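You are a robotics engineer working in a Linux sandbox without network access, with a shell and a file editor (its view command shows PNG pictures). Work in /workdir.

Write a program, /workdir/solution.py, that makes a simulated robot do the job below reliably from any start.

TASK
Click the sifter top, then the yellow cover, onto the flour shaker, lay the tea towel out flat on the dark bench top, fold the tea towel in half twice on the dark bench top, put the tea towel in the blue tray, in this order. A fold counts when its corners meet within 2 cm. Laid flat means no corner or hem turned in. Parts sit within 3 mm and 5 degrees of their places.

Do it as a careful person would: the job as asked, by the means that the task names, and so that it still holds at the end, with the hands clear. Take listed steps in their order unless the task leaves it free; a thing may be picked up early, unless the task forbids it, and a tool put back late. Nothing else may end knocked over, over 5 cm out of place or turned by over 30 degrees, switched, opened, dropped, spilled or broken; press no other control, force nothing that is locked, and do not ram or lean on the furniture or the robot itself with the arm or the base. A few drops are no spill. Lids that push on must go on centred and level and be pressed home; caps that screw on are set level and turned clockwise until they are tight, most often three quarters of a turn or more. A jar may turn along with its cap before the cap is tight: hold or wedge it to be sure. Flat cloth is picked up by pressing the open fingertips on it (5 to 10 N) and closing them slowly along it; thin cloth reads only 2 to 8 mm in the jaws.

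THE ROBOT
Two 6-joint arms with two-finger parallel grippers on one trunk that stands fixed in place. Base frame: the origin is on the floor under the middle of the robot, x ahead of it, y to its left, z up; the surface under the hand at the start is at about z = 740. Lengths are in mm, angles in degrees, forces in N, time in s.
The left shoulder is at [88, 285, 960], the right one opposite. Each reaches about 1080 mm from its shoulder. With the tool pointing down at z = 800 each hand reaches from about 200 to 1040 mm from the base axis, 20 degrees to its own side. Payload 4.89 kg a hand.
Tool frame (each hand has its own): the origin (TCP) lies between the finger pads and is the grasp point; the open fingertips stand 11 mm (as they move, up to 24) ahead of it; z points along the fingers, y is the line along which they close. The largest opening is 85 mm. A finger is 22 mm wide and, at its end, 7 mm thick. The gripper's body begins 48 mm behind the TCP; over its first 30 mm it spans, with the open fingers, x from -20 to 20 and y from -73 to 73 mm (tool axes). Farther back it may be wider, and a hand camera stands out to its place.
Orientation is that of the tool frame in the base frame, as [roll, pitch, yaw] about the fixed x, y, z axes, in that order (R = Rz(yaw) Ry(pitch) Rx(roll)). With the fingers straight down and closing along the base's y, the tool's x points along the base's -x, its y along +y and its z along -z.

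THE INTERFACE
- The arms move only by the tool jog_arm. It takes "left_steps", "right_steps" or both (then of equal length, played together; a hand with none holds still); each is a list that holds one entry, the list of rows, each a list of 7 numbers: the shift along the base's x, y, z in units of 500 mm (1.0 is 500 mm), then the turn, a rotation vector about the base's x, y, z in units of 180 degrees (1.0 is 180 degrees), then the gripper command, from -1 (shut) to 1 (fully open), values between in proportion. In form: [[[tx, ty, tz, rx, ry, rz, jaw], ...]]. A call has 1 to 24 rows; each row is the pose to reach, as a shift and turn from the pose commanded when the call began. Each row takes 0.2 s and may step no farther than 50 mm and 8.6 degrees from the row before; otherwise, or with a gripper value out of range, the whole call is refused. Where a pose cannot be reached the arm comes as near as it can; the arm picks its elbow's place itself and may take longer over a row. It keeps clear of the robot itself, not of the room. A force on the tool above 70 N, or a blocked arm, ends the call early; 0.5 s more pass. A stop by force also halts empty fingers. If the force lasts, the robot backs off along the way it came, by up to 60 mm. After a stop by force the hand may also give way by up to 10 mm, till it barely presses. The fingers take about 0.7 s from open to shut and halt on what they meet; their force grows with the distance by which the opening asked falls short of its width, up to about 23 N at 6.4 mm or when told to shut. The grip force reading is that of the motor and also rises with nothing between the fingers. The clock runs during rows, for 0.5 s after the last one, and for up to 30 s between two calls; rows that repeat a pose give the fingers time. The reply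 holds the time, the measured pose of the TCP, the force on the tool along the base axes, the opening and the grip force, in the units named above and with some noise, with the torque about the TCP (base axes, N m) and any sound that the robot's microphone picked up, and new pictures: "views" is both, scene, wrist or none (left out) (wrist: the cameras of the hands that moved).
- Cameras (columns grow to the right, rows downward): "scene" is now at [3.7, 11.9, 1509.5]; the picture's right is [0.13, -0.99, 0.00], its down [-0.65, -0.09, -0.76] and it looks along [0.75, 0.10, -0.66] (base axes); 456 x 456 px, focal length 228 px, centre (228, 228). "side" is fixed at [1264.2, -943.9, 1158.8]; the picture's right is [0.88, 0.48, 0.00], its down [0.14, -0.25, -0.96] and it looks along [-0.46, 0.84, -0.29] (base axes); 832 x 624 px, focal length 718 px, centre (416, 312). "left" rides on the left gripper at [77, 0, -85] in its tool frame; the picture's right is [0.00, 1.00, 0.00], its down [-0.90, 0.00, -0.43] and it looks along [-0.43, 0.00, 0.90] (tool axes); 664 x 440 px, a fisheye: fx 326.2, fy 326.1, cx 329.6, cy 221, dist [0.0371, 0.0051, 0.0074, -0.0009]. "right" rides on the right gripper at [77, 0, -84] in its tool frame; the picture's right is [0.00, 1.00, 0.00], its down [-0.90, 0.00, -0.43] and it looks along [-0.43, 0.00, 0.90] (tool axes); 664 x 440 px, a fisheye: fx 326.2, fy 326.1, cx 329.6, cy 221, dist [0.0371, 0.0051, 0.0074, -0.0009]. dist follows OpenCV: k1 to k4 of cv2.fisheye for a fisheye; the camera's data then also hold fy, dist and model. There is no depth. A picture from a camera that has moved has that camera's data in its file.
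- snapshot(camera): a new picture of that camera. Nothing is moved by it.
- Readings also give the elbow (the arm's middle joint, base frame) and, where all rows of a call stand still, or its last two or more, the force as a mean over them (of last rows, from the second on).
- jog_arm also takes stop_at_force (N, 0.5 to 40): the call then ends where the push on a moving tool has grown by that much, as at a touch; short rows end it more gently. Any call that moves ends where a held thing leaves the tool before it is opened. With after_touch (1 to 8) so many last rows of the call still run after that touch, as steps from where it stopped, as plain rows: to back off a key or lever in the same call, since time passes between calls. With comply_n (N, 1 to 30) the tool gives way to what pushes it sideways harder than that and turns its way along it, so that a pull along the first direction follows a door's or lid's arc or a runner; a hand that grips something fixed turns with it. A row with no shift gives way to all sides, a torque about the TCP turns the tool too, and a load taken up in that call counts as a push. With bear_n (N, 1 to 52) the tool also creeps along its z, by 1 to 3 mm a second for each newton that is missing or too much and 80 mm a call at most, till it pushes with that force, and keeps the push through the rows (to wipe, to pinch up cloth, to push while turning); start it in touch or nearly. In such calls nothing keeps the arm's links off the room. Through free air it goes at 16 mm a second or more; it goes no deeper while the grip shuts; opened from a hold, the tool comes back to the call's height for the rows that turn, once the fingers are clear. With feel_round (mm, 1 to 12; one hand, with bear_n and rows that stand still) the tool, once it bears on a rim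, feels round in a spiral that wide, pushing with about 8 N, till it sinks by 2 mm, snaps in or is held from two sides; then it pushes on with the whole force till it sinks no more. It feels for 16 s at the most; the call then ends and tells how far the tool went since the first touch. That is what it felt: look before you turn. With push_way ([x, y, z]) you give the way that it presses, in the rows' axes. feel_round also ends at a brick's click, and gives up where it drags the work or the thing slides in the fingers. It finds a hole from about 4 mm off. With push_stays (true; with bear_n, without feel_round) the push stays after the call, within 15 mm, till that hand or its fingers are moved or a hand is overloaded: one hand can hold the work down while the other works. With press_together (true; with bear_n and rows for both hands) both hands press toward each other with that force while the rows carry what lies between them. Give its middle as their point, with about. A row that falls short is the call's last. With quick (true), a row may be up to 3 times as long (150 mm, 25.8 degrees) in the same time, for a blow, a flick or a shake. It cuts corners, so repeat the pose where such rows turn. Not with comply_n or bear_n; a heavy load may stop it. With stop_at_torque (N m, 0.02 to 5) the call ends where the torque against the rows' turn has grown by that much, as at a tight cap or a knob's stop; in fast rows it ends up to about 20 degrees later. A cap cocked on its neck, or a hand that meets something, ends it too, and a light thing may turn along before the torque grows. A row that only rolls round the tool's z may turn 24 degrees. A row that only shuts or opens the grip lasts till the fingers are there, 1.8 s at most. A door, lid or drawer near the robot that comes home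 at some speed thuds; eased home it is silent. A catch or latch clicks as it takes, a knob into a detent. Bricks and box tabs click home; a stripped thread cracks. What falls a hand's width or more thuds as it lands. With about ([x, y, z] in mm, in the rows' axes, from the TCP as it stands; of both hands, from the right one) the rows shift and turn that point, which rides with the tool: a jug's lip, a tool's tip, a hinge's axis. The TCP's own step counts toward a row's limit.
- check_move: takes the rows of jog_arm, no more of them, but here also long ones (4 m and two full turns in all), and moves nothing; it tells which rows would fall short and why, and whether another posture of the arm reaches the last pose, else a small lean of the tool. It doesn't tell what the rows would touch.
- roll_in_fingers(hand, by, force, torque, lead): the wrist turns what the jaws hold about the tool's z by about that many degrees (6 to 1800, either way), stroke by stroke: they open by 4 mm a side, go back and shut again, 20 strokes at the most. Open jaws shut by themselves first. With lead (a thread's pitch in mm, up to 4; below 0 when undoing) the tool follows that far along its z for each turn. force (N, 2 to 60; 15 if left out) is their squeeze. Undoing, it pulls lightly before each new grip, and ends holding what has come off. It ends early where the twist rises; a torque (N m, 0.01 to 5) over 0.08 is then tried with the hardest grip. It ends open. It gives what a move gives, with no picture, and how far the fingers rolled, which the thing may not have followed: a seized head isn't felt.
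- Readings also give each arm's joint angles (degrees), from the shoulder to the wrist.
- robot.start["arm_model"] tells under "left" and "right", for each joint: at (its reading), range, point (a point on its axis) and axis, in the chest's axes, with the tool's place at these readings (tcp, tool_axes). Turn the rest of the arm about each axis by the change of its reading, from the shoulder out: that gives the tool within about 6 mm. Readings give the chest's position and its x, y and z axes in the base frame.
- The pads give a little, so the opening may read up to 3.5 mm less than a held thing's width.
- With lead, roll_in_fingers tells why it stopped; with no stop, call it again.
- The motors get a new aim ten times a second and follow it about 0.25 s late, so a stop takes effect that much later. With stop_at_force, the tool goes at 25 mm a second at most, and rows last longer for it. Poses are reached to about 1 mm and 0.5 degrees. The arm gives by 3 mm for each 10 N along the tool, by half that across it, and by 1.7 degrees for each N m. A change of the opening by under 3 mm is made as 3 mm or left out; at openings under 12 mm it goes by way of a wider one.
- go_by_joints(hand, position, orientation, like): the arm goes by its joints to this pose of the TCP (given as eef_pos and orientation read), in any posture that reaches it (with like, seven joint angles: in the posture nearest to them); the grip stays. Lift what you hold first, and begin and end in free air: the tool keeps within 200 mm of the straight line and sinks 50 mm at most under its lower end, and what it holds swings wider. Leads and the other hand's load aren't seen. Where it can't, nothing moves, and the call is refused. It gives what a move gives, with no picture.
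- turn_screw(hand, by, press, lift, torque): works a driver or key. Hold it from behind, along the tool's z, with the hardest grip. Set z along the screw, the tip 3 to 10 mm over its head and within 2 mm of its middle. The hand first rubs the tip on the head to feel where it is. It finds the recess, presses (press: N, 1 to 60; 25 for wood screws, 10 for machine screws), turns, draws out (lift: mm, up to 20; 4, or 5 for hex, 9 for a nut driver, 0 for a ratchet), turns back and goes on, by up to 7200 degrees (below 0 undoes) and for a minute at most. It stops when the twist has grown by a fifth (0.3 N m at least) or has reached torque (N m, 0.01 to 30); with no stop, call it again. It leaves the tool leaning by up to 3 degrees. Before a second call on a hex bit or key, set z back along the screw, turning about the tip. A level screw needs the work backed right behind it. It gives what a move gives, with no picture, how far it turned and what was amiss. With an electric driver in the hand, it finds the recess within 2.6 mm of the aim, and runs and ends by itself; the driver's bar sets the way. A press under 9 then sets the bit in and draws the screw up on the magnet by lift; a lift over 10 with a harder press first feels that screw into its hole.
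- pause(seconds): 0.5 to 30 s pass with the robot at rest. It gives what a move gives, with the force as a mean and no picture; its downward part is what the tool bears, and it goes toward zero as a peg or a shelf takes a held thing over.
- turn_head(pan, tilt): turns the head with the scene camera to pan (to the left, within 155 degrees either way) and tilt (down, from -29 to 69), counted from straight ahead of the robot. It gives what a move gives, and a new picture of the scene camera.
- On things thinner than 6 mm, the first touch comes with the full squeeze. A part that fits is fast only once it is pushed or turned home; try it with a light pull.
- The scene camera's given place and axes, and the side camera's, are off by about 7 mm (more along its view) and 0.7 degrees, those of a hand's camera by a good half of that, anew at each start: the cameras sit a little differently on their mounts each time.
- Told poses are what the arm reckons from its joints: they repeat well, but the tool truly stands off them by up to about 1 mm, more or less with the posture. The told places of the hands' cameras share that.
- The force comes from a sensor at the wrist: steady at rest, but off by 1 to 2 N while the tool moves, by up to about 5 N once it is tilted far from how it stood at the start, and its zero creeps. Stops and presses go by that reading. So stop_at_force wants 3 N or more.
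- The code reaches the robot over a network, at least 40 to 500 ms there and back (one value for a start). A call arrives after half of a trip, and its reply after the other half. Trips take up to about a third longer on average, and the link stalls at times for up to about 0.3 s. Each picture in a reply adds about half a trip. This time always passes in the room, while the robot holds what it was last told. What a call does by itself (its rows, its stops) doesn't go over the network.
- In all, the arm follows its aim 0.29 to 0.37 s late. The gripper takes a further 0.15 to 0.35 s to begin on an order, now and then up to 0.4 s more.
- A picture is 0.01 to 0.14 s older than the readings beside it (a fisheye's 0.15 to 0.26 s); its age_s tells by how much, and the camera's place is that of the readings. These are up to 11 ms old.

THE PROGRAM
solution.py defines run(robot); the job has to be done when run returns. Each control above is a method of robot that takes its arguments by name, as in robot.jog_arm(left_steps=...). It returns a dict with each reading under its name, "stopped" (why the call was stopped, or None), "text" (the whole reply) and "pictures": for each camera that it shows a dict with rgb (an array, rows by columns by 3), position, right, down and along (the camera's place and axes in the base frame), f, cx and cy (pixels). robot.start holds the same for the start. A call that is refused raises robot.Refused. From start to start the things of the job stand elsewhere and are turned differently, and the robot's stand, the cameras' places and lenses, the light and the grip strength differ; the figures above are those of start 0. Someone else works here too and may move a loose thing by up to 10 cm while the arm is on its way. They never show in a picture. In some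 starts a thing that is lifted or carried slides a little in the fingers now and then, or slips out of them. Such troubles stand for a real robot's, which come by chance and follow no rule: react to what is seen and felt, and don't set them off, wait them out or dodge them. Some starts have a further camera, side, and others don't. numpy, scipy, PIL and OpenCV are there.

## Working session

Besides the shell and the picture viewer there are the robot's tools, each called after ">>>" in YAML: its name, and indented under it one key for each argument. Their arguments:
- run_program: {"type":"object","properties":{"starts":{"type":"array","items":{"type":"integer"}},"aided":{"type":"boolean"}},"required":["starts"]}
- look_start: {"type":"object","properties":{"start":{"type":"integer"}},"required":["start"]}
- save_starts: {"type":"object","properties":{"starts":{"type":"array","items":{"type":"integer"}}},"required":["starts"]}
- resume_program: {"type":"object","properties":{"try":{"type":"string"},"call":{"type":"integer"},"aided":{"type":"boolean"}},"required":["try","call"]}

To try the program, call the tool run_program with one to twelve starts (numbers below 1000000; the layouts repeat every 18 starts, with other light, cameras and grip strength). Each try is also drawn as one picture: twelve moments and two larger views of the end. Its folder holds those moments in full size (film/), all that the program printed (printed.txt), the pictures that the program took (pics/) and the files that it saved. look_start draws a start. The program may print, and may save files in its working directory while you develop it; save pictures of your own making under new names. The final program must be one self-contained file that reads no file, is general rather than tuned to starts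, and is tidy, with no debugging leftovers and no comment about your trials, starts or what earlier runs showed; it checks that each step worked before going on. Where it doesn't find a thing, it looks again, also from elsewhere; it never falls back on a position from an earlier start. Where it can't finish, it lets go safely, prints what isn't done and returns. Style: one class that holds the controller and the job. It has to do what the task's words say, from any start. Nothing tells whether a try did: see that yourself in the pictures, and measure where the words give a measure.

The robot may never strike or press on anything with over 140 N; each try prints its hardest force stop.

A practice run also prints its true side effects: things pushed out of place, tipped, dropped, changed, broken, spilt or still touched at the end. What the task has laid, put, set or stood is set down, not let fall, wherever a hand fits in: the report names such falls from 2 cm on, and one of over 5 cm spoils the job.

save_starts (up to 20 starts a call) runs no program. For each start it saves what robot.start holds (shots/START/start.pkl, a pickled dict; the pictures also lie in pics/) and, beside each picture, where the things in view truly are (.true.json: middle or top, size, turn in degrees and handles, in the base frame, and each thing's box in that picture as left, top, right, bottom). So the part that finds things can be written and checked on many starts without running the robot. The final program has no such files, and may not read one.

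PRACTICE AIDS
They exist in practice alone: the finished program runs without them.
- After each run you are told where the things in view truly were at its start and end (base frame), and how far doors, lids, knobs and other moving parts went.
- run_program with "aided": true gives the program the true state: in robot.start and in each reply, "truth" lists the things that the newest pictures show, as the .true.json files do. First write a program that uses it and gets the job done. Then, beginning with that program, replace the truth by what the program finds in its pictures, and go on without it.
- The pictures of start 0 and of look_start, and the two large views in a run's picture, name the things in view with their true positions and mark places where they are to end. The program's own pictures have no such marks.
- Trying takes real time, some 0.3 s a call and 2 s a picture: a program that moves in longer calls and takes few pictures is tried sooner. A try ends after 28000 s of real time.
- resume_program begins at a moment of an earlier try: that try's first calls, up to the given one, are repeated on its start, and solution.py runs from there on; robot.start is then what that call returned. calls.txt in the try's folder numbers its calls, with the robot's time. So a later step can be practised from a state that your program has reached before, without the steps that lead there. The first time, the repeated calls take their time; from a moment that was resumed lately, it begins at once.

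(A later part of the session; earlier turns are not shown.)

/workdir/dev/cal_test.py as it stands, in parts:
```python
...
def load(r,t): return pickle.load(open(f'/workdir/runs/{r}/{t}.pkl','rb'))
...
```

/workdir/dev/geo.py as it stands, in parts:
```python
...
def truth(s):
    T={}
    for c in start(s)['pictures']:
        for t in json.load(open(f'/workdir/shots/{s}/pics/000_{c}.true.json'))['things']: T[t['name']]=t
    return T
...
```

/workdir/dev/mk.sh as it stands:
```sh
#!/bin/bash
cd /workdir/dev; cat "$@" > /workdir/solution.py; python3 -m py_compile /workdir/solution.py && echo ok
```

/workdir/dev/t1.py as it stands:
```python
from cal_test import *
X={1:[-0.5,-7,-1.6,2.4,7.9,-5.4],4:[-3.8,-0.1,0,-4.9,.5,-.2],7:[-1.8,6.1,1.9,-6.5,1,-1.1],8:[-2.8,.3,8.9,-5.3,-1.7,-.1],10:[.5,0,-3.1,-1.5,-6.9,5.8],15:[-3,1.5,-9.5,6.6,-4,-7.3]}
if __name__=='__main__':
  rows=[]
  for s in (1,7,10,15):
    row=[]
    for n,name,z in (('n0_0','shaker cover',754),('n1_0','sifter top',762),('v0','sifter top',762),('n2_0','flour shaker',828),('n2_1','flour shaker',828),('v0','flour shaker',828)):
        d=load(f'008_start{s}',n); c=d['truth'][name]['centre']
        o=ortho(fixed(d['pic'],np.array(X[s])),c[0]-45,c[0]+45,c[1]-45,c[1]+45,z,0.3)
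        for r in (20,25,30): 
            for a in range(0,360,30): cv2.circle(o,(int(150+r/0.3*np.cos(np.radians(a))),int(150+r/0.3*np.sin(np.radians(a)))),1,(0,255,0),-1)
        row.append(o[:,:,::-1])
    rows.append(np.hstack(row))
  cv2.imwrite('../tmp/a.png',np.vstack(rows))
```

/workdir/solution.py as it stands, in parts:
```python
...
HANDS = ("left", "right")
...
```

View /workdir/tmp/a.png

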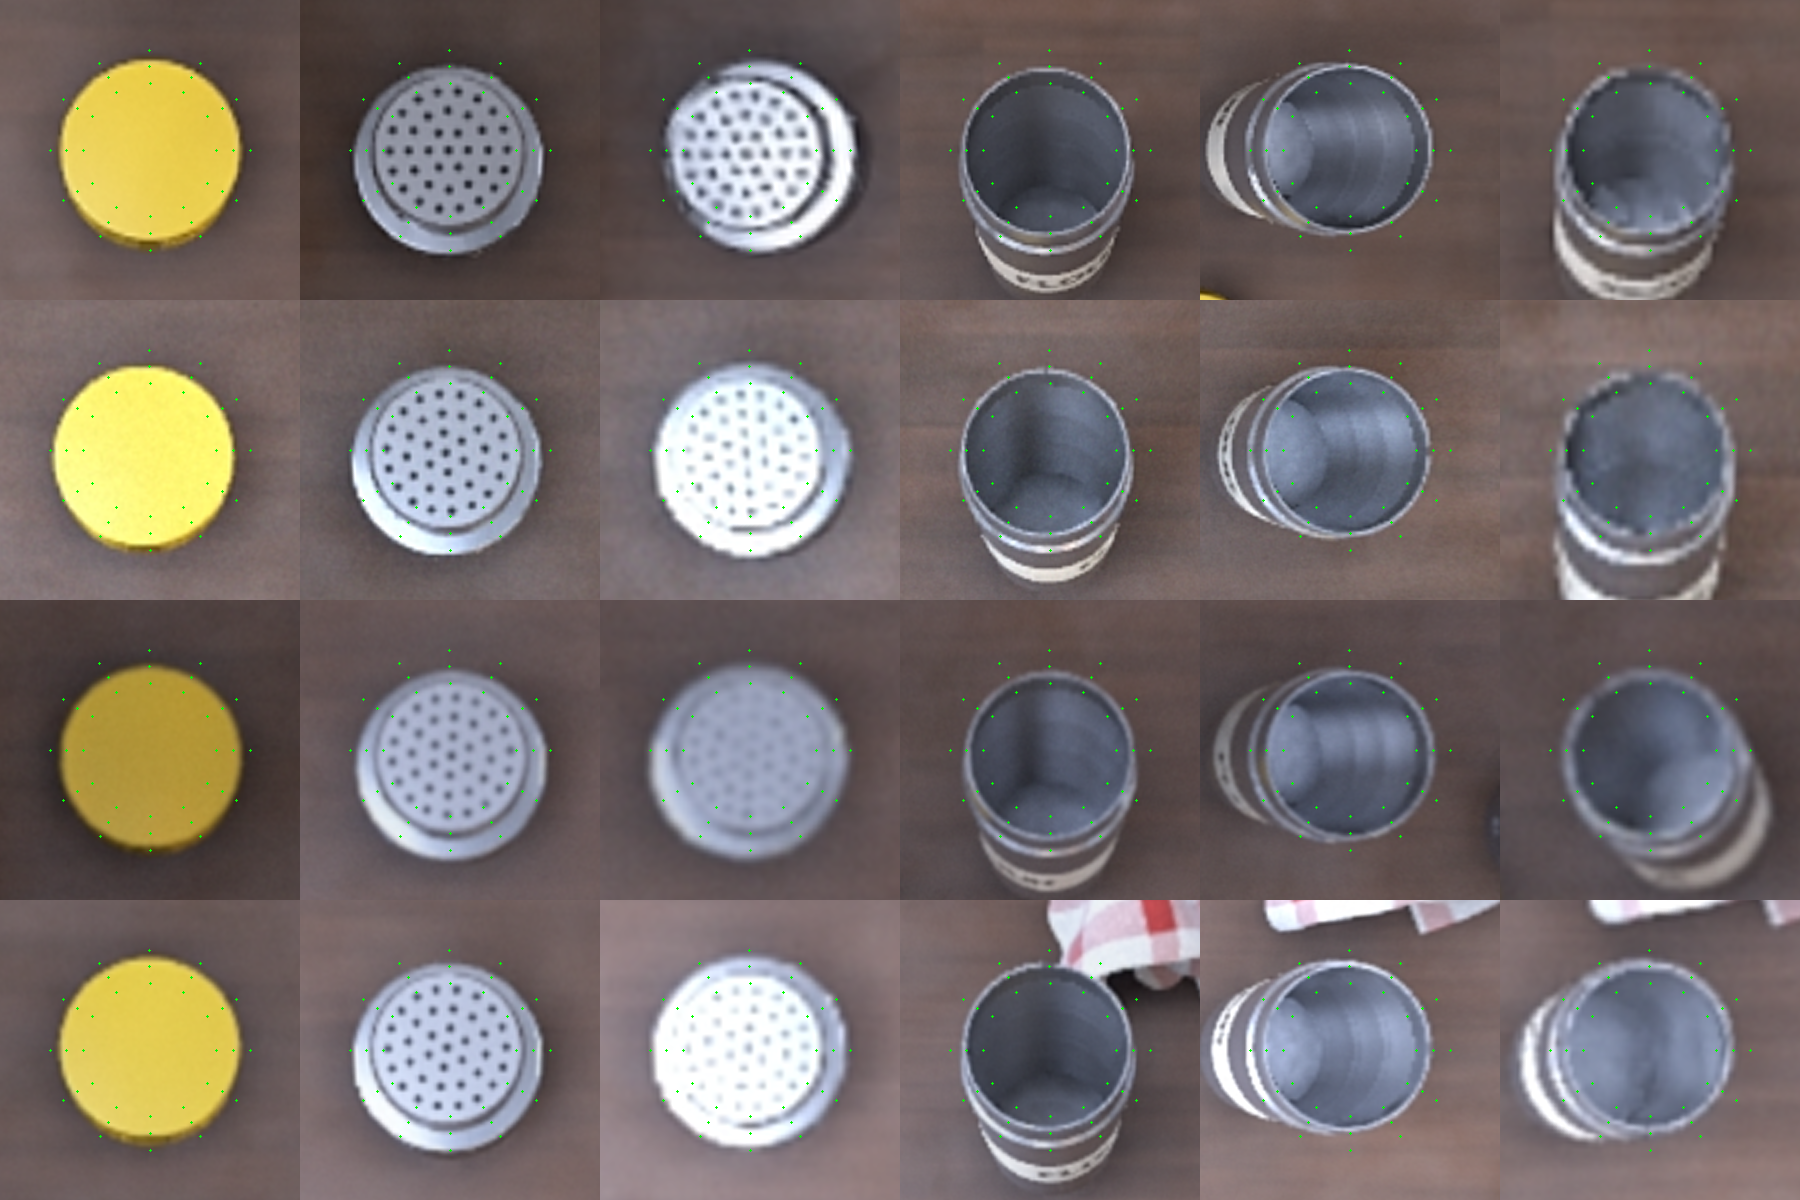

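```bash
cd /workdir/dev; cat > p0_head.py <<'EOF'
"""Cap the flour shaker, then lay out, fold and put away the tea towel.

Lengths are in mm, angles in degrees, forces in N, all in the robot's base frame.
"""
import itertools

import cv2
import numpy as np
from scipy.optimize import least_squares
from scipy.spatial.transform import Rotation

LEFT, RIGHT = HANDS = ("left", "right")
UP = np.array([0.0, 0.0, 1.0])
OPEN = 85.0                 # widest opening of the jaws
REACH_OF_TIPS = 24.0        # shut fingertips ahead of the TCP
BENCH_Z = 740.0
SILL_Z = 1045.0             # top of the window sill along the bench's left end
TRAY_HEIGHT = 30.0

# Round parts: size, and the brightness profile (radius, weight) across the edge of the top face.
PARTS = {
    "shaker": dict(height=88.0, radius=27.5, edge=((23.0, -0.5), (24.8, 1.0), (26.8, -0.5))),
    "sifter": dict(height=22.0, radius=30.0, edge=((21.3, 0.5), (23.2, -1.0), (25.2, 0.5))),
    "cover": dict(height=14.0, radius=27.5, edge=((26.0, 1.0), (28.4, -1.0))),
}
SEATED_TOP = {"sifter": 98.0, "cover": 102.0}   # height of the shaker with this lid clicked on
TOWEL_SHORT, TOWEL_LONG = 318.0, 425.0


def heading(degrees):
    """Level unit vector that points so many degrees to the left of straight ahead."""
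    return np.array([np.cos(np.radians(degrees)), np.sin(np.radians(degrees)), 0.0])


def bearing(vector):
    return float(np.degrees(np.arctan2(vector[1], vector[0])))


def unit(vector):
    return np.asarray(vector, float) / max(np.linalg.norm(vector), 1e-9)


def at(point, height):
    """The point so high over the bench."""
    return np.array([point[0], point[1], BENCH_Z + height])


def fingers_down(yaw=0.0, lean=0.0, toward=None):
    """Tool pointing down, its camera looking along `yaw`, its tips leaning `toward` a bearing."""
    axis = np.cross(heading(yaw if toward is None else toward), UP)
    return Rotation.from_rotvec(np.radians(lean) * axis) * Rotation.from_euler("xyz", [180, 0, 180 + yaw], degrees=True)


def tip_reach(opening):
    """The fingertips swing back as the jaws open."""
    return REACH_OF_TIPS - 0.9 * (57.0 - np.sqrt(57.0 ** 2 - (opening / 2 - 4.6) ** 2))


def hand_spheres(opening):
    """Fingers, knuckles, body, camera and plug of a hand as rows of x, y, z, radius in tool axes."""
    pairs = [(opening / 2 + 4, tip_reach(opening) - 10, 12), (opening / 2 + 10, -20, 18), (50, -62, 24)]
    return np.array([(0, side * y, z, r) for y, z, r in pairs for side in (-1, 1)]
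                    + [(0, 0, -90, 42), (0, 0, -140, 45), (84, 0, -90, 24), (-52, 0, -105, 28)])


def camera_axes(picture):
    return np.array([picture["right"], picture["down"], picture["along"]], float)


def fisheye_gain(picture, angle):
    return 1 + sum(k * angle ** (2 * n + 2) for n, k in enumerate(picture["dist"]))


def to_pixels(picture, points):
    """Where points show in a hand camera's picture."""
    local = (np.asarray(points) - picture["position"]) @ camera_axes(picture).T
    radius = np.maximum(np.hypot(local[..., 0], local[..., 1]), 1e-6)
    angle = np.arctan2(radius, local[..., 2])
    scale = angle * fisheye_gain(picture, angle) / radius
    return np.stack([picture["cx"] + picture["f"] * scale * local[..., 0],
                     picture["cy"] + picture["fy"] * scale * local[..., 1]], -1)


def to_plane(picture, pixels, z):
    """Where the rays through pixels of a hand camera meet the level plane at z."""
    offset = (pixels - [picture["cx"], picture["cy"]]) / [picture["f"], picture["fy"]]
    radius = angle = np.maximum(np.linalg.norm(offset, axis=1), 1e-9)
    for _ in range(6):
        angle = radius / fisheye_gain(picture, angle)
    rays = np.c_[offset * (np.sin(angle) / radius)[:, None], np.cos(angle)] @ camera_axes(picture)
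    return picture["position"] + rays * ((z - picture["position"][2]) / rays[:, 2:])


def remounted(picture, error):
    """The picture with its camera shifted (mm) and turned (mrad) in its own axes."""
    axes = camera_axes(picture)
    right, down, along = Rotation.from_rotvec(error[3:] / 1000).as_matrix() @ axes
    return dict(picture, position=picture["position"] + error[:3] @ axes, right=right, down=down, along=along)


def plan_view(picture, box, height=0.0, step=1.0):
    """Log colours of the plane so high over the bench (rows along x, columns along y), and where it is in view."""
    x, y = np.meshgrid(np.arange(box[0], box[1], step), np.arange(box[2], box[3], step), indexing="ij")
    pixels = to_pixels(picture, np.stack([x, y, np.full_like(x, BENCH_Z + height)], -1)).astype(np.float32)
    u, v = pixels[..., 0], pixels[..., 1]
    colours = cv2.remap(np.log(picture["rgb"].astype(np.float32) + 5), u, v, cv2.INTER_LINEAR)
    seen = (u > 25) & (u < picture["rgb"].shape[1] - 25) & (v > 1) & (v < picture["clear_rows"])
    return colours, seen


def disc(radius):
    return cv2.getStructuringElement(cv2.MORPH_ELLIPSE, (2 * int(radius) + 1,) * 2)


def disc_mean(image, radius):
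    kernel = disc(radius).astype(np.float32)
    return cv2.filter2D(image.astype(np.float32), -1, kernel / kernel.sum())


def outlines(mask):
    """Outer contours of a plan view's mask as arrays of row, column; the largest first."""
    found = cv2.findContours(mask.astype(np.uint8), cv2.RETR_EXTERNAL, cv2.CHAIN_APPROX_NONE)[0]
    return [c[:, 0, ::-1].astype(np.float32) for c in sorted(found, key=cv2.contourArea, reverse=True)]


class Job:
    """The controller and the job. A step that goes wrong raises RuntimeError and is tried afresh."""

    def __init__(self, robot):
        self.robot = robot
        self.now = robot.start
        self.model = robot.start["arm_model"]
        self.aim = {hand: self.pose(hand) for hand in HANDS}
        self.jaw = {hand: OPEN for hand in HANDS}
        self.held = {}                                  # hand -> least opening while it has its load
        self.mount_error = {hand: np.zeros(6) for hand in HANDS}
        self.front = self.left_end = None               # the bench's edges
        self.tray = None                                # corners of the tray's rim
        self.places = {}                                # part -> where it was last seen
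        self.lids_on = []
        self.shaker_home = None                         # set while the shaker stands aside

EOF
cat > p1_motion.py <<'EOF'
    # ---------------------------------------------------------------- motion

    def pose(self, hand):
        return (np.array(self.now[hand + "_eef_pos"], float),
                Rotation.from_euler("xyz", self.now[hand + "_orientation"], degrees=True))

    def opening(self, hand):
        return self.now[hand + "_gripper_width"]

    def play(self, rows, **options):
        """Run rows of (position, rotation, opening) for each hand; True unless the robot stopped early."""
        count = max(map(len, rows.values()))
        for first in range(0, count, 24):
            chunk = {hand: [way[min(i, len(way) - 1)] for i in range(first, min(first + 24, count))]
                     for hand, way in rows.items()}
            steps = {}
            for hand, way in chunk.items():
                origin, turn = self.aim[hand]
                steps[hand + "_steps"] = [[[*map(float, (p - origin) / 500),
                                            *map(float, (r * turn.inv()).as_rotvec() / np.pi),
                                            float(np.clip(2 * jaw / OPEN - 1, -1, 1))] for p, r, jaw in way]]
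            self.now = self.robot.jog_arm(**steps, **options)
            stopped = self.now["stopped"]
            for hand, way in chunk.items():
                position, rotation, self.jaw[hand] = way[-1]
                true_position, true_rotation = self.pose(hand)
                arrived = (np.linalg.norm(true_position - position) < 8
                           and (true_rotation * rotation.inv()).magnitude() < 0.06)
                keep = arrived and not stopped and "bear_n" not in options
                self.aim[hand] = (position, rotation) if keep else (true_position, true_rotation)
            for hand, least in list(self.held.items()):
                if self.opening(hand) < least:
                    del self.held[hand]
                    raise RuntimeError(f"the {hand} hand lost its load")
            if stopped:
                if "stop_at_force" not in options:
                    raise RuntimeError(stopped)
                return False
        return True

    def move(self, ways, step=45.0, rest=0, **options):
        """Lead each hand through its waypoints (position, rotation, opening); what is left out stays."""
        ways = {hand: way if isinstance(way, list) else [way] for hand, way in ways.items()}
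        last = {hand: (*self.aim[hand], self.jaw[hand]) for hand in ways}
        rows = {hand: [] for hand in ways}
        for index in range(max(map(len, ways.values()))):
            goal, count = {}, 1
            for hand, way in ways.items():
                given = (*way[min(index, len(way) - 1)], None, None)
                position, rotation, jaw = (old if new is None else new for old, new in zip(last[hand], given))
                goal[hand] = (np.asarray(position, float), rotation, jaw)
                count = max(count, np.linalg.norm(position - last[hand][0]) / step,
                            np.degrees((rotation * last[hand][1].inv()).magnitude()) / 8.3)
            count = int(np.ceil(count))
            for hand in ways:
                (p0, r0, _), (p1, r1, jaw) = last[hand], goal[hand]
                turn = (r1 * r0.inv()).as_rotvec()
                rows[hand] += [(p0 + (p1 - p0) * i / count, Rotation.from_rotvec(turn * i / count) * r0, jaw)
                               for i in range(1, count + 1)]
            last = goal
        finished = self.play({hand: way + way[-1:] * rest for hand, way in rows.items()}, **options)
        if finished and rest and not options:
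            self.aim.update({hand: self.pose(hand) for hand in ways})
        return finished

    def travel(self, goals, height=0.0, rest=1):
        """Go to the goals by way of at least this height over the bench."""
        ways = {}
        for hand, (position, rotation, *jaw) in goals.items():
            here = self.aim[hand][0]
            ways[hand] = [(at(here, max(height, here[2] - BENCH_Z)),),
                          (at(position, max(height, position[2] - BENCH_Z)), rotation, *jaw), (position,)]
        self.move(ways, rest=rest)

    def set_jaws(self, openings, **options):
        """Step each hand's jaws through the openings and wait until they stand still."""
        self.play({hand: [(*self.aim[hand], jaw) for jaw in steps] for hand, steps in openings.items()}, **options)
        for _ in range(4):
            moving = [hand for hand in openings if self.opening(hand) > self.jaw[hand] + 4
                      and self.now[hand + "_grasp_force"] < 12 or self.opening(hand) < self.jaw[hand] - 6]
            if not moving:
                break
            self.play({hand: [(*self.aim[hand], self.jaw[hand])] for hand in moving})

    def let_go(self, openings):
        for hand in openings:
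            self.held.pop(hand, None)
        self.set_jaws({hand: [jaw] for hand, jaw in openings.items()})

    def joints_for(self, hand, position, rotation):
        """Places of the arm's joints with the tool at this pose, or None if it is out of easy reach."""
        model = self.model[hand]
        limits = np.array(model["range"], float).T + [[8], [-8]]
        limits[:, 2] = 0
        chest = np.array(self.robot.start["chest position"])
        angles = np.array(self.now[hand + "_joint angles"], float)
        for _ in range(30):
            turn, shift, points, axes = np.eye(3), np.zeros(3), [], []
            for point, axis, change in zip(model["point"], model["axis"], np.radians(angles - model["at"])):
                points.append(turn @ point + shift)
                axes.append(turn @ axis)
                swing = cv2.Rodrigues(axes[-1] * change)[0]
                turn, shift = swing @ turn, swing @ (shift - points[-1]) + points[-1]
            tcp, tool = turn @ model["tcp"] + shift, turn @ np.transpose(model["tool_axes"])
            miss = np.r_[position - chest - tcp, 300 * Rotation.from_matrix(rotation.as_matrix() @ tool.T).as_rotvec()]
            if np.linalg.norm(miss) < 1:
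                return np.array(points) + chest
            jacobian = np.vstack([np.cross(axes, tcp - np.array(points)).T, 300 * np.transpose(axes)])
            change = np.degrees(jacobian.T @ np.linalg.solve(jacobian @ jacobian.T + 25 * np.eye(6), miss))
            angles = np.clip(angles + change * min(1, 25 / np.abs(change).max()), *limits)
        return None

    def reaches(self, hand, position, rotation):
        """Whether the arm gets there with its elbow and wrist clear of the window sill."""
        joints = self.joints_for(hand, position, rotation)
        return joints is not None and all(y < self.left_end - 68 or z > SILL_Z + 70 for _, y, z in joints[3:])

    def leaning_to_reach(self, hand, position, yaw, least=0.0, toward=None):
        """The most upright tool at this yaw that reaches the position; it leans outward unless told otherwise."""
        if toward is None:
            toward = bearing(position - self.model[hand]["point"][0])
        for lean in np.arange(least, 61, 4):
            rotation = fingers_down(yaw, lean, toward)
            if self.reaches(hand, position, rotation):
                return rotation
        raise RuntimeError(f"{np.round(position)} is out of the {hand} hand's reach")

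    def clearance(self, position, rotation, opening, ignore=()):
        """Least gap between the hand at this pose and the round parts."""
        spheres = hand_spheres(opening)
        centres = position + rotation.apply(spheres[:, :3])
        gaps = [100.0]
        for name, place in self.places.items():
            if name not in ignore:
                beside = np.linalg.norm(centres[:, :2] - place[:2], axis=1) - 30
                above = centres[:, 2] - BENCH_Z - self.height_of(name)
                gaps.append((np.hypot(np.maximum(beside, 0), np.maximum(above, 0)) - spheres[:, 3]).min())
        return min(gaps)

EOF
cat > p2_vision.py <<'EOF'
    # ---------------------------------------------------------------- seeing

    def picture(self, hand, reply=None):
        """A picture of the hand's camera, corrected for its mount, with the rows that the fingers leave clear."""
        reply = reply or self.robot.snapshot(camera=hand)
        picture = remounted(reply["pictures"][hand], self.mount_error[hand])
        position, rotation = self.pose(hand)
        tips = position + rotation.apply([15, 0, tip_reach(self.opening(hand)) + 3])
        return dict(picture, clear_rows=to_pixels(picture, tips)[1] - 4, hand=hand)

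    def against_wood(self, picture, box, height=0.0, step=1.0):
        """Plan view in log ratios to the bench's own colour, as red, green, blue and where it is in view."""
        x, y = picture["position"][:2]
        around = (max(x - 250, 600), x + 300, y - 400, y + 400)
        colours, seen = plan_view(picture, around, step=6.0)
        colours = colours[seen]
        warmth, redness = colours[:, 0] - colours[:, 2], colours[:, 0] - colours[:, 1]
        brown = colours[(warmth > 0.02) & (warmth < 0.5) & (redness > 0.04) & (redness < 0.35)]
        if len(brown) < 50:
            raise RuntimeError("the bench is not in view")
        wood = np.median(brown[brown[:, 1] <= np.percentile(brown[:, 1], 70)], axis=0)
        colours, seen = plan_view(picture, box, height, step)
        return (*np.moveaxis(colours - wood, -1, 0), seen)

    def grain_matches(self, first, second, size=56, slack=20):
        """Pixels in two pictures that show the same patches of wood grain."""
        middle = (first["position"] + second["position"]) / 2
        box = (600, 980, middle[1] - 300, middle[1] + 300)
        grain, usable = [], True
        for picture in (first, second):
            red, green, blue, seen = self.against_wood(picture, box)
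            usable = usable & seen & (np.abs(green) < 0.45) & (np.abs(red - blue) < 0.22)
            colours = np.dstack([red, green, blue])
            grain.append(cv2.GaussianBlur(colours, (0, 0), 1.5) - cv2.GaussianBlur(colours, (0, 0), 6))
        pairs = []
        for i, j in itertools.product(*(range(slack, n - size - slack, size // 2) for n in usable.shape)):
            if not usable[i - 4:i + size + 4, j - 4:j + size + 4].all():
                continue
            fit = cv2.matchTemplate(grain[1][i - slack:i + size + slack, j - slack:j + size + slack],
                                    grain[0][i:i + size, j:j + size], cv2.TM_CCOEFF_NORMED)
            u, v = np.unravel_index(fit.argmax(), fit.shape)
            if fit[u, v] > 0.5 and 0 < min(u, v) and max(u, v) < 2 * slack:
                fine = [(a - c) / (2 * (a - 2 * b + c)) for a, b, c in (fit[u - 1:u + 2, v], fit[u, v - 1:v + 2])]
                point = at((box[0] + i + size / 2, box[2] + j + size / 2), 0)
                pairs.append((point, point + [u + fine[0] - slack, v + fine[1] - slack, 0]))
        pairs = np.reshape(pairs, (-1, 2, 3))
        return to_pixels(first, pairs[:, 0]), to_pixels(second, pairs[:, 1])

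    def calibrate(self, pictures):
        """Find how the hand cameras sit on their mounts, so that the wood grain agrees between the pictures."""
        links = [(a, b, *self.grain_matches(a, b)) for a, b in itertools.combinations(pictures, 2)]

        def misfit(errors):
            error = dict(zip(HANDS, errors.reshape(2, 6)))
            gaps = [to_plane(remounted(a, error[a["hand"]]), in_a, BENCH_Z)
                    - to_plane(remounted(b, error[b["hand"]]), in_b, BENCH_Z) for a, b, in_a, in_b in links if len(in_a)]
            return np.concatenate([gap[:, :2].ravel() for gap in gaps] + [0.05 * errors])

        errors = least_squares(misfit, np.zeros(12), loss="soft_l1").x
        errors = least_squares(misfit, errors, loss="cauchy", f_scale=0.7).x
        self.mount_error = dict(zip(HANDS, errors.reshape(2, 6)))
        return [remounted(picture, self.mount_error[picture["hand"]]) for picture in pictures]

    def find_bench(self, picture):
        """The front edge and the left end are where the brown of the wood ends."""
        box = (540, 900, 150, 900)
        red, _, blue, seen = self.against_wood(picture, box)
        warmth = np.where(seen, np.clip(red - blue, -0.3, 0.1), np.nan)

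        def steepest_rise(profile):
            rise = np.nan_to_num(np.convolve(profile, np.r_[np.ones(6), -np.ones(6)], "valid"))
            return int(rise.argmax()) + 5.5

        self.front = box[0] + steepest_rise(np.ma.masked_invalid(warmth[:140, :400]).mean(1).filled(np.nan))
        self.left_end = box[3] - 1 - steepest_rise(np.ma.masked_invalid(warmth[80:, :400:-1]).mean(0).filled(np.nan))

    def find_tray(self, picture):
        """Note the corners of the tray's rim if the whole of it is in view."""
        box = (self.front - 40, self.front + 520, picture["position"][1] - 380, picture["position"][1] + 380)
        red, _, blue, seen = self.against_wood(picture, box, TRAY_HEIGHT, 2.0)
        on_bench = np.arange(len(red))[:, None] * 2.0 > 40
        mask = cv2.morphologyEx((seen & on_bench & (blue - red > 0.45)).astype(np.uint8), cv2.MORPH_OPEN, disc(2))
        for outline in outlines(mask)[:1]:
            rectangle = cv2.minAreaRect(outline * 2.0)
            if 215 < min(rectangle[1]) < 260 and 280 < max(rectangle[1]) < 325:
                self.tray = cv2.boxPoints(rectangle).astype(float) + [box[0], box[2]]
                return True
        return False

    def height_of(self, name):
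        return SEATED_TOP[self.lids_on[-1]] if name == "shaker" and self.lids_on else PARTS[name]["height"]

    def face_of(self, name):
        """The part whose top face shows from above."""
        return self.lids_on[-1] if name == "shaker" and self.lids_on else name

    def spot_part(self, name, pictures):
        """Rough place of a part: a disc of its colour on which the pictures agree at its height."""
        step, face = 2.0, self.face_of(name)
        box = (self.front - 10, self.front + 480, self.tray[:, 1].min(), self.left_end)
        x, y = np.meshgrid(np.arange(box[0], box[1], step), np.arange(box[2], box[3], step), indexing="ij")
        scores = []
        for picture in pictures:
            red, green, blue, seen = self.against_wood(picture, box, self.height_of(name), step)
            if face == "cover":
                score = disc_mean((red + green) / 2 - blue > 0.4, 22 / step)
            else:
                steel = (blue - red > 0.08) & (green > 0.25) if face == "sifter" else (blue - red > 0.22) & (green < 0.4)
                score = disc_mean(steel, 20 / step) - 0.7 * (disc_mean(steel, 48 / step) - 0.4).clip(0) \
                    - 20 * disc_mean(red - green > 0.3, 30 / step)
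            scores.append(np.where(disc_mean(seen, 20 / step) > 0.9, score, np.nan))
        score = np.nan_to_num(np.fmin.reduce(scores)) + 0.05 * np.isfinite(scores).sum(0)
        score[(x < self.front + 10) | (y > self.left_end - 20)] = 0
        for other, place in self.places.items():
            if other != name:
                score[np.hypot(x - place[0], y - place[1]) < 45] = 0
        best = cv2.GaussianBlur(score.astype(np.float32), (0, 0), 2).argmax()
        return at((x.flat[best], y.flat[best]), 0) if score.flat[best] > 0.55 else None

    def fit_rim(self, picture, face, near, height, slack=12.0):
        """Exact middle of a part's top face close to a place, or None if its edge does not show there."""
        angles = np.radians(np.arange(0, 360, 5))
        ring = np.c_[np.cos(angles), np.sin(angles), np.zeros_like(angles)]
        grey = np.log(picture["rgb"][..., :2].mean(-1, dtype=np.float32) + 5)
        centre = at(near, height)
        for span, step in ((slack, 1.0), (1.2, 0.2)):
            ticks = np.arange(-span, span + step / 2, step)
            centres = centre + np.array([(dx, dy, 0) for dx in ticks for dy in ticks])
            contrast = 0
            for radius, weight in PARTS[face]["edge"]:
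                pixels = to_pixels(picture, centres[:, None] + radius * ring).astype(np.float32)
                contrast = contrast + weight * cv2.remap(grey, pixels[..., 0], pixels[..., 1], cv2.INTER_CUBIC)
            best = np.tanh(contrast / (0.5 if face == "cover" else 0.2)).mean(1).argmax()
            centre, support = centres[best], (contrast[best] > 0.015).mean()
        return at(centre, 0) if support > 0.72 else None

EOF
cat > p3_lids.py <<'EOF'
    # ---------------------------------------------------------------- the bench and the shaker

    def right_rest(self):
        """Pose from which the right hand sees the tray and is out of the left hand's way."""
        y = -260.0 if self.tray is None else self.tray[:, 1].mean() - 40
        return at((745, y), 350), fingers_down(15), OPEN

    def survey(self):
        """Calibrate the hand cameras and find the bench, the tray and the three parts."""
        pictures = [self.picture(hand, self.robot.start) for hand in HANDS]
        self.move({LEFT: (at((720, 430), 370), fingers_down(), OPEN),
                   RIGHT: (at((730, -40), 270), fingers_down(75), OPEN)}, rest=1)
        pictures += [self.picture(hand) for hand in HANDS]
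        self.move({LEFT: (at((780, 330), 260), fingers_down(-80)), RIGHT: self.right_rest()}, rest=1)
        pictures += [self.picture(hand) for hand in HANDS]
        self.move({LEFT: (at((770, 260), 380), fingers_down())}, rest=1)
        pictures = self.calibrate(pictures + [self.picture(LEFT)])
        self.find_bench(pictures[2])
        if not self.find_tray(pictures[5]):
            self.search_tray()
        for name in ("cover", "shaker", "sifter"):
            self.note_place(name, self.spot_part(name, pictures[2::4]))

    def search_tray(self):
        position, rotation, jaw = self.right_rest()
        for shift in ((0, 0, 0), (40, 90, 20), (-50, 60, 50), (40, -90, 20), (-50, -60, 50), (80, 0, 30)):
            goal = position + shift
            self.travel({RIGHT: (goal, self.leaning_to_reach(RIGHT, goal, 15), jaw)}, 150)
            if self.find_tray(self.picture(RIGHT)):
                return
        raise RuntimeError("the tray is not to be seen")

    def note_place(self, name, place):
        if place is None:
            self.places.pop(name, None)
        else:
            self.places[name] = place

    def search_parts(self, attempt):
        """Look over the bench afresh, from other places each time."""
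        x = (740, 800, 700)[attempt % 3]
        pictures = []
        for y in (self.left_end - 250, self.left_end - (430, 400, 600)[attempt % 3]):
            self.travel({LEFT: (at((x, y), 340), self.leaning_to_reach(LEFT, at((x, y), 340), 0))}, 180)
            pictures.append(self.picture(LEFT))
        loose = [name for name in ("cover", "shaker", "sifter") if name not in self.lids_on and name != self.carried()]
        self.places = {}
        for name in loose:
            self.note_place(name, self.spot_part(name, pictures))

    def carried(self):
        return self.in_hand if LEFT in self.held else None

    def locate(self, name, yaw=0.0):
        """Exact place of a part, seen from close above it."""
        for attempt in range(4):
            if name in self.places:
                over = at(self.places[name] + 25 * heading(yaw), 175)
                self.travel({LEFT: (over, self.leaning_to_reach(LEFT, over, yaw))}, 150)
                picture = self.picture(LEFT)
                place = self.fit_rim(picture, self.face_of(name), self.places[name], self.height_of(name))
                if place is not None:
                    self.places[name] = place
                    return place
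            self.search_parts(attempt)
        raise RuntimeError(f"the {name} is not to be seen")

    def choose_grip(self, stations, opening, ignore):
        """Yaw and lean of the left hand that suit all the TCP stations: in reach and clear of the other parts."""
        best, least = None, np.inf
        for lean in (0, 8, -8, 16, -16, 22, -22, 28, -28):
            for yaw in range(-120, 121, 15):
                rotation = fingers_down(yaw, lean)
                gap = min(self.clearance(station, rotation, opening, ignore) for station in stations)
                cost = abs(lean) + 0.03 * abs(yaw) + 3 * max(0, 18 - gap)
                if cost < least and all(self.reaches(LEFT, station + lift * UP, rotation)
                                        for station in stations for lift in (0, 70)):
                    best, least = (yaw, lean), cost
        if best is None:
            raise RuntimeError("no grip is in reach")
        return best

    def take_part(self, name, tip_height, goal):
        """Grip a part with the fingertips so high over the bench; gives the TCP's offset from its foot."""
        width = 2 * PARTS["sifter" if name == "shaker" and self.lids_on else name]["radius"]
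        wide = width + 18
        for _ in range(3):
            place = self.locate(name)
            stations = [at(place, tip_height + tip_reach(width)), goal + (tip_height + tip_reach(width)) * UP]
            yaw, lean = self.choose_grip(stations, wide, (name,) if name == "shaker" else (name, None))
            rotation = fingers_down(yaw, lean)
            tilt = np.radians(abs(lean))
            offset = (tip_height + 11 * np.sin(tilt)) * UP - rotation.apply([0, 0, tip_reach(width)])
            offset[:2] -= 4 * np.tan(np.radians(lean)) * -heading(yaw)[:2] * 0
            self.travel({LEFT: (place + offset + 75 * UP, rotation, wide)}, 150)
            again = self.fit_rim(self.picture(LEFT), self.face_of(name), place, self.height_of(name), 6.0)
            if again is None:
                continue
            self.places[name] = place = again
            self.move({LEFT: (place + offset + 25 * UP,)}, step=30)
            if not self.move({LEFT: (place + offset,)}, step=13, rest=1, stop_at_force=8):
                continue
            self.set_jaws({LEFT: [0]})
            if abs(self.opening(LEFT) - width + 1.5) < 3.5:
                self.held[LEFT], self.in_hand = width - 8, name
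                return self.pose(LEFT)[0] - place
            self.let_go({LEFT: wide})
        raise RuntimeError(f"the {name} could not be gripped")

    def click_on(self, name):
        """Carry a lid to the shaker and press it home."""
        seat = SEATED_TOP[name] - PARTS[name]["height"]
        shaker = self.locate("shaker")
        offset = self.take_part(name, 3.0, shaker + seat * UP)
        del self.places[name]
        rotation = self.aim[LEFT][1]
        yaw = bearing(np.cross(rotation.apply([0, 1, 0]), UP))
        over = shaker + offset + (self.height_of("shaker") + 35) * UP
        self.travel({LEFT: (over + 45 * heading(yaw), rotation)}, over[2] - BENCH_Z)
        again = self.fit_rim(self.picture(LEFT), self.face_of("shaker"), shaker, self.height_of("shaker"))
        print("again", again, shaker)
        if again is not None:
            shaker = self.places["shaker"] = again
        self.move({LEFT: [(shaker + offset + (self.height_of("shaker") + 25) * UP,),
                          (shaker + offset + (self.height_of("shaker") + 4) * UP,)]}, step=30, rest=1)
        self.picture(LEFT)
        self.move({LEFT: (shaker + offset + (seat - 8) * UP,)}, step=3, stop_at_force=5)
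        print("touch foot", self.pose(LEFT)[0] - offset - shaker, self.now["left_wrist_force"])
        for force in (10, 20, 30):
            self.move({LEFT: (None,)}, rest=2, bear_n=force, push_way=[0, 0, -1])
            print(force, "foot", self.pose(LEFT)[0] - offset - shaker, self.now["left_wrist_force"],
                  [l for l in self.now["text"].split("\n") if "ound" in l or "click" in l or "heard" in l])
        self.let_go({LEFT: 78})
        self.move({LEFT: (self.aim[LEFT][0] + 45 * UP,)}, rest=1)
        self.picture(LEFT)
        self.lids_on.append(name)
        self.move({LEFT: (shaker + (SEATED_TOP[name] + 36) * UP, None, 0)}, rest=4)
        self.move({LEFT: (shaker + (SEATED_TOP[name] + 10) * UP,)}, step=3, stop_at_force=5)
        for force in (5, 30, 5):
            self.move({LEFT: (None,)}, rest=2, bear_n=force, push_way=[0, 0, -1])
            print(force, "tip", self.pose(LEFT)[0] - shaker, self.now["left_wrist_force"],
                  [l for l in self.now["text"].split("\n") if "ound" in l or "click" in l or "heard" in l])
        self.move({LEFT: (self.aim[LEFT][0] + 45 * UP, None, OPEN)}, rest=1)
        self.picture(LEFT)

EOF
cat > devwrap.py <<'EOF'

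import pickle, time, traceback, sys
np.set_printoptions(precision=1, suppress=True, linewidth=200)
T0 = time.time()
STARTS = {552:0,527:1,537:2,553:3,331:4,575:5,529:6,523:7,307:8,522:9,633:10,534:11,639:12,618:13,334:14,492:15,461:16,623:17}
class Spy:
    def __init__(s, robot):
        s.robot = robot; s.start = robot.start; s.Refused = robot.Refused; s.n = 0; s.truth = {}; s.t = robot.start.get("t", 0)
        s.note(robot.start); s.log = open("log.txt", "w")
    def note(s, r):
        for x in r.get("truth") or []: s.truth[x["name"]] = x
    def __getattr__(s, name):
        f = getattr(s.robot, name)
        def call(**kw):
            r = f(**kw); s.n += 1; s.note(r); s.t = r.get("t", s.t)
            fr = [x.name for x in traceback.extract_stack()[:-1] if x.filename.endswith("solution.py") and x.name not in ("run", "play", "move", "call", "work")]
            if name != "snapshot":
                extra = [l for l in r["text"].split("\n") if not l.startswith(("left_", "right_", "t:", "chest", "head", "left joints", "right joints", "stops so", "hardest"))]
                print(s.n, "t=%.1f" % s.t, ">".join(fr[-3:]), {k: v for k, v in kw.items() if "steps" not in k}, *[f"| {h[0]} {r[h+'_eef_pos']} F{r[h+'_wrist_force']} w{r[h+'_gripper_width']} g{r[h+'_grasp_force']}" for h in HANDS if h + "_steps" in kw], extra or "", file=s.log, flush=True)
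            else: print(s.n, "snapshot", kw, ">".join(fr[-3:]), file=s.log, flush=True)
            return r
        return call
class Dev(Job):
    def picture(s, hand, reply=None):
        p = super().picture(hand, reply)
        who = [x.name for x in traceback.extract_stack()[:-1]][-1]
        tag = "%03d_%s_%s" % (s.robot.n, hand[0], who)
        pickle.dump(dict(pic=p, truth=dict(s.robot.truth), state=s.state(), pose=s.pose(hand)), open(tag + ".pkl", "wb"))
        s.last_tag = tag
        return p
    def state(s): return {k: v for k, v in s.__dict__.items() if k not in ("robot", "now")}
    def checkpoint(s, name):
        print("CHECKPOINT", name, "call", s.robot.n, "t=%.0f" % s.robot.t, "real %.0f" % (time.time() - T0))
        pickle.dump((s.state(), s.now, {k: v for k, v in s.robot.start.items() if k != "pictures"}), open("cp_%s.pkl" % name, "wb"))
    def restore(s, path):
        st, now, start = pickle.load(open(path, "rb")); s.__dict__.update(st); s.now = now; s.robot.start = start
def make(robot):
    spy = Spy(robot)
    if "arm_model" not in spy.start: spy.start = dict(spy.start, arm_model=None)
    j = Dev(spy); j.var = STARTS.get(int(robot.start["left_eef_pos"][0]), -1)
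    return j
EOF
cat > r1.py <<'EOF'
def run(robot):
    j = make(robot)
    j.survey()
    T = j.robot.truth
    print(j.mount_error, j.front, j.left_end, j.tray.mean(0), j.places, time.process_time())
    for n in ("sifter", "cover"):
        j.click_on(n)
        print({k: (v["centre"], v["tilt"]) for k, v in T.items() if k in ("sifter top", "shaker cover", "flour shaker")})
    j.checkpoint("lids")
EOF
./mk.sh p0_head.py p1_motion.py p2_vision.py p3_lids.py devwrap.py r1.py
cat > t2.py <<'EOF'
import sys; sys.path.insert(0,'/workdir')
import solution as S, pickle, numpy as np, time
from t1 import X, load
from geo import start
class R: pass
for s in (1,4,7,8,10,15):
    r=R(); r.start=start(s); j=S.Job(r); j.mount_error['left']=np.array(X[s])
    def pic(n,h='left'):
        d=load(f'008_start{s}',n); j.now=d['r']; return j.picture(h,{'pictures':{h:d['pic']}})
    T=load(f'008_start{s}','v1')['truth']
    t=time.time()
    v0,v1=pic('v0'),pic('v1'); j.find_bench(v0); ok=j.find_tray(j.picture('right',r.start) if 0 else pic('vr','right'))
    print(s,j.front,j.left_end,ok,None if j.tray is None else j.tray.mean(0),v0['clear_rows'])
    if j.tray is None: j.tray=np.array([[600,-300.]])
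    for name,tn,n in (('cover','shaker cover','n0_0'),('shaker','flour shaker','n2_0'),('sifter','sifter top','n1_0')):
        p=j.spot_part(name,[v0,v1]); j.note_place(name,p); c=np.array(T[tn]['centre'])
        q=None if p is None else j.fit_rim(pic(n),name,p,S.PARTS[name]['height'])
        print('   ',name,None if p is None else (p-c)[:2],None if q is None else (q-c)[:2], j.choose_grip([S.at(c,22)],78,(name,)) if name!='shaker' else '')
    print('   t',time.time()-t)
EOF
python3 t2.py
```

```text
ok
1 576.5 699.5 False None 272.5430438152328
    cover None None (0, 0)
    shaker [0.5 1. ] [-0.5  1.4] 
    sifter [ 185.5 -436. ] None (45, 22)
   t 0.42876744270324707
4 577.5 749.5 False None 256.9556634665
    cover None None (0, 0)
    shaker [-255.5 -781. ] None 
    sifter [0.5 1. ] [1.7 0.4] (0, 0)
   t 0.3159902095794678
7 575.5 699.5 False None 245.23048504230115
    cover None None (0, 0)
    shaker [-260.5 -510. ] None 
    sifter [-2.5  0. ] [-1.3  1.2] (0, 0)
   t 0.2953002452850342
8 576.5 797.5 False None 258.7660777280834
    cover [ 2.5 -2. ] [ 1.1 -0.4] (0, 0)
    shaker [ -81.5 -691. ] None 
    sifter [-0.5 -1. ] [ 0.7 -0.6] (0, 0)
   t 0.3314855098724365
10 574.5 697.5 False None 257.3042629791278
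    cover [-3.5 -2. ] [-1.9 -0.2] (45, 22)
    shaker [-137.5 -610. ] None 
    sifter [-3.5 -1. ] [-2.3 -0.4] (0, 0)
   t 0.40162134170532227
15 577.5 798.5 False None 243.63741867336535
    cover None None (0, 0)
    shaker [1.5 1. ] [1.3 1. ] 
    sifter [0.5 1. ] [0.1 0.8] (0, 0)
   t 0.3078587055206299
```

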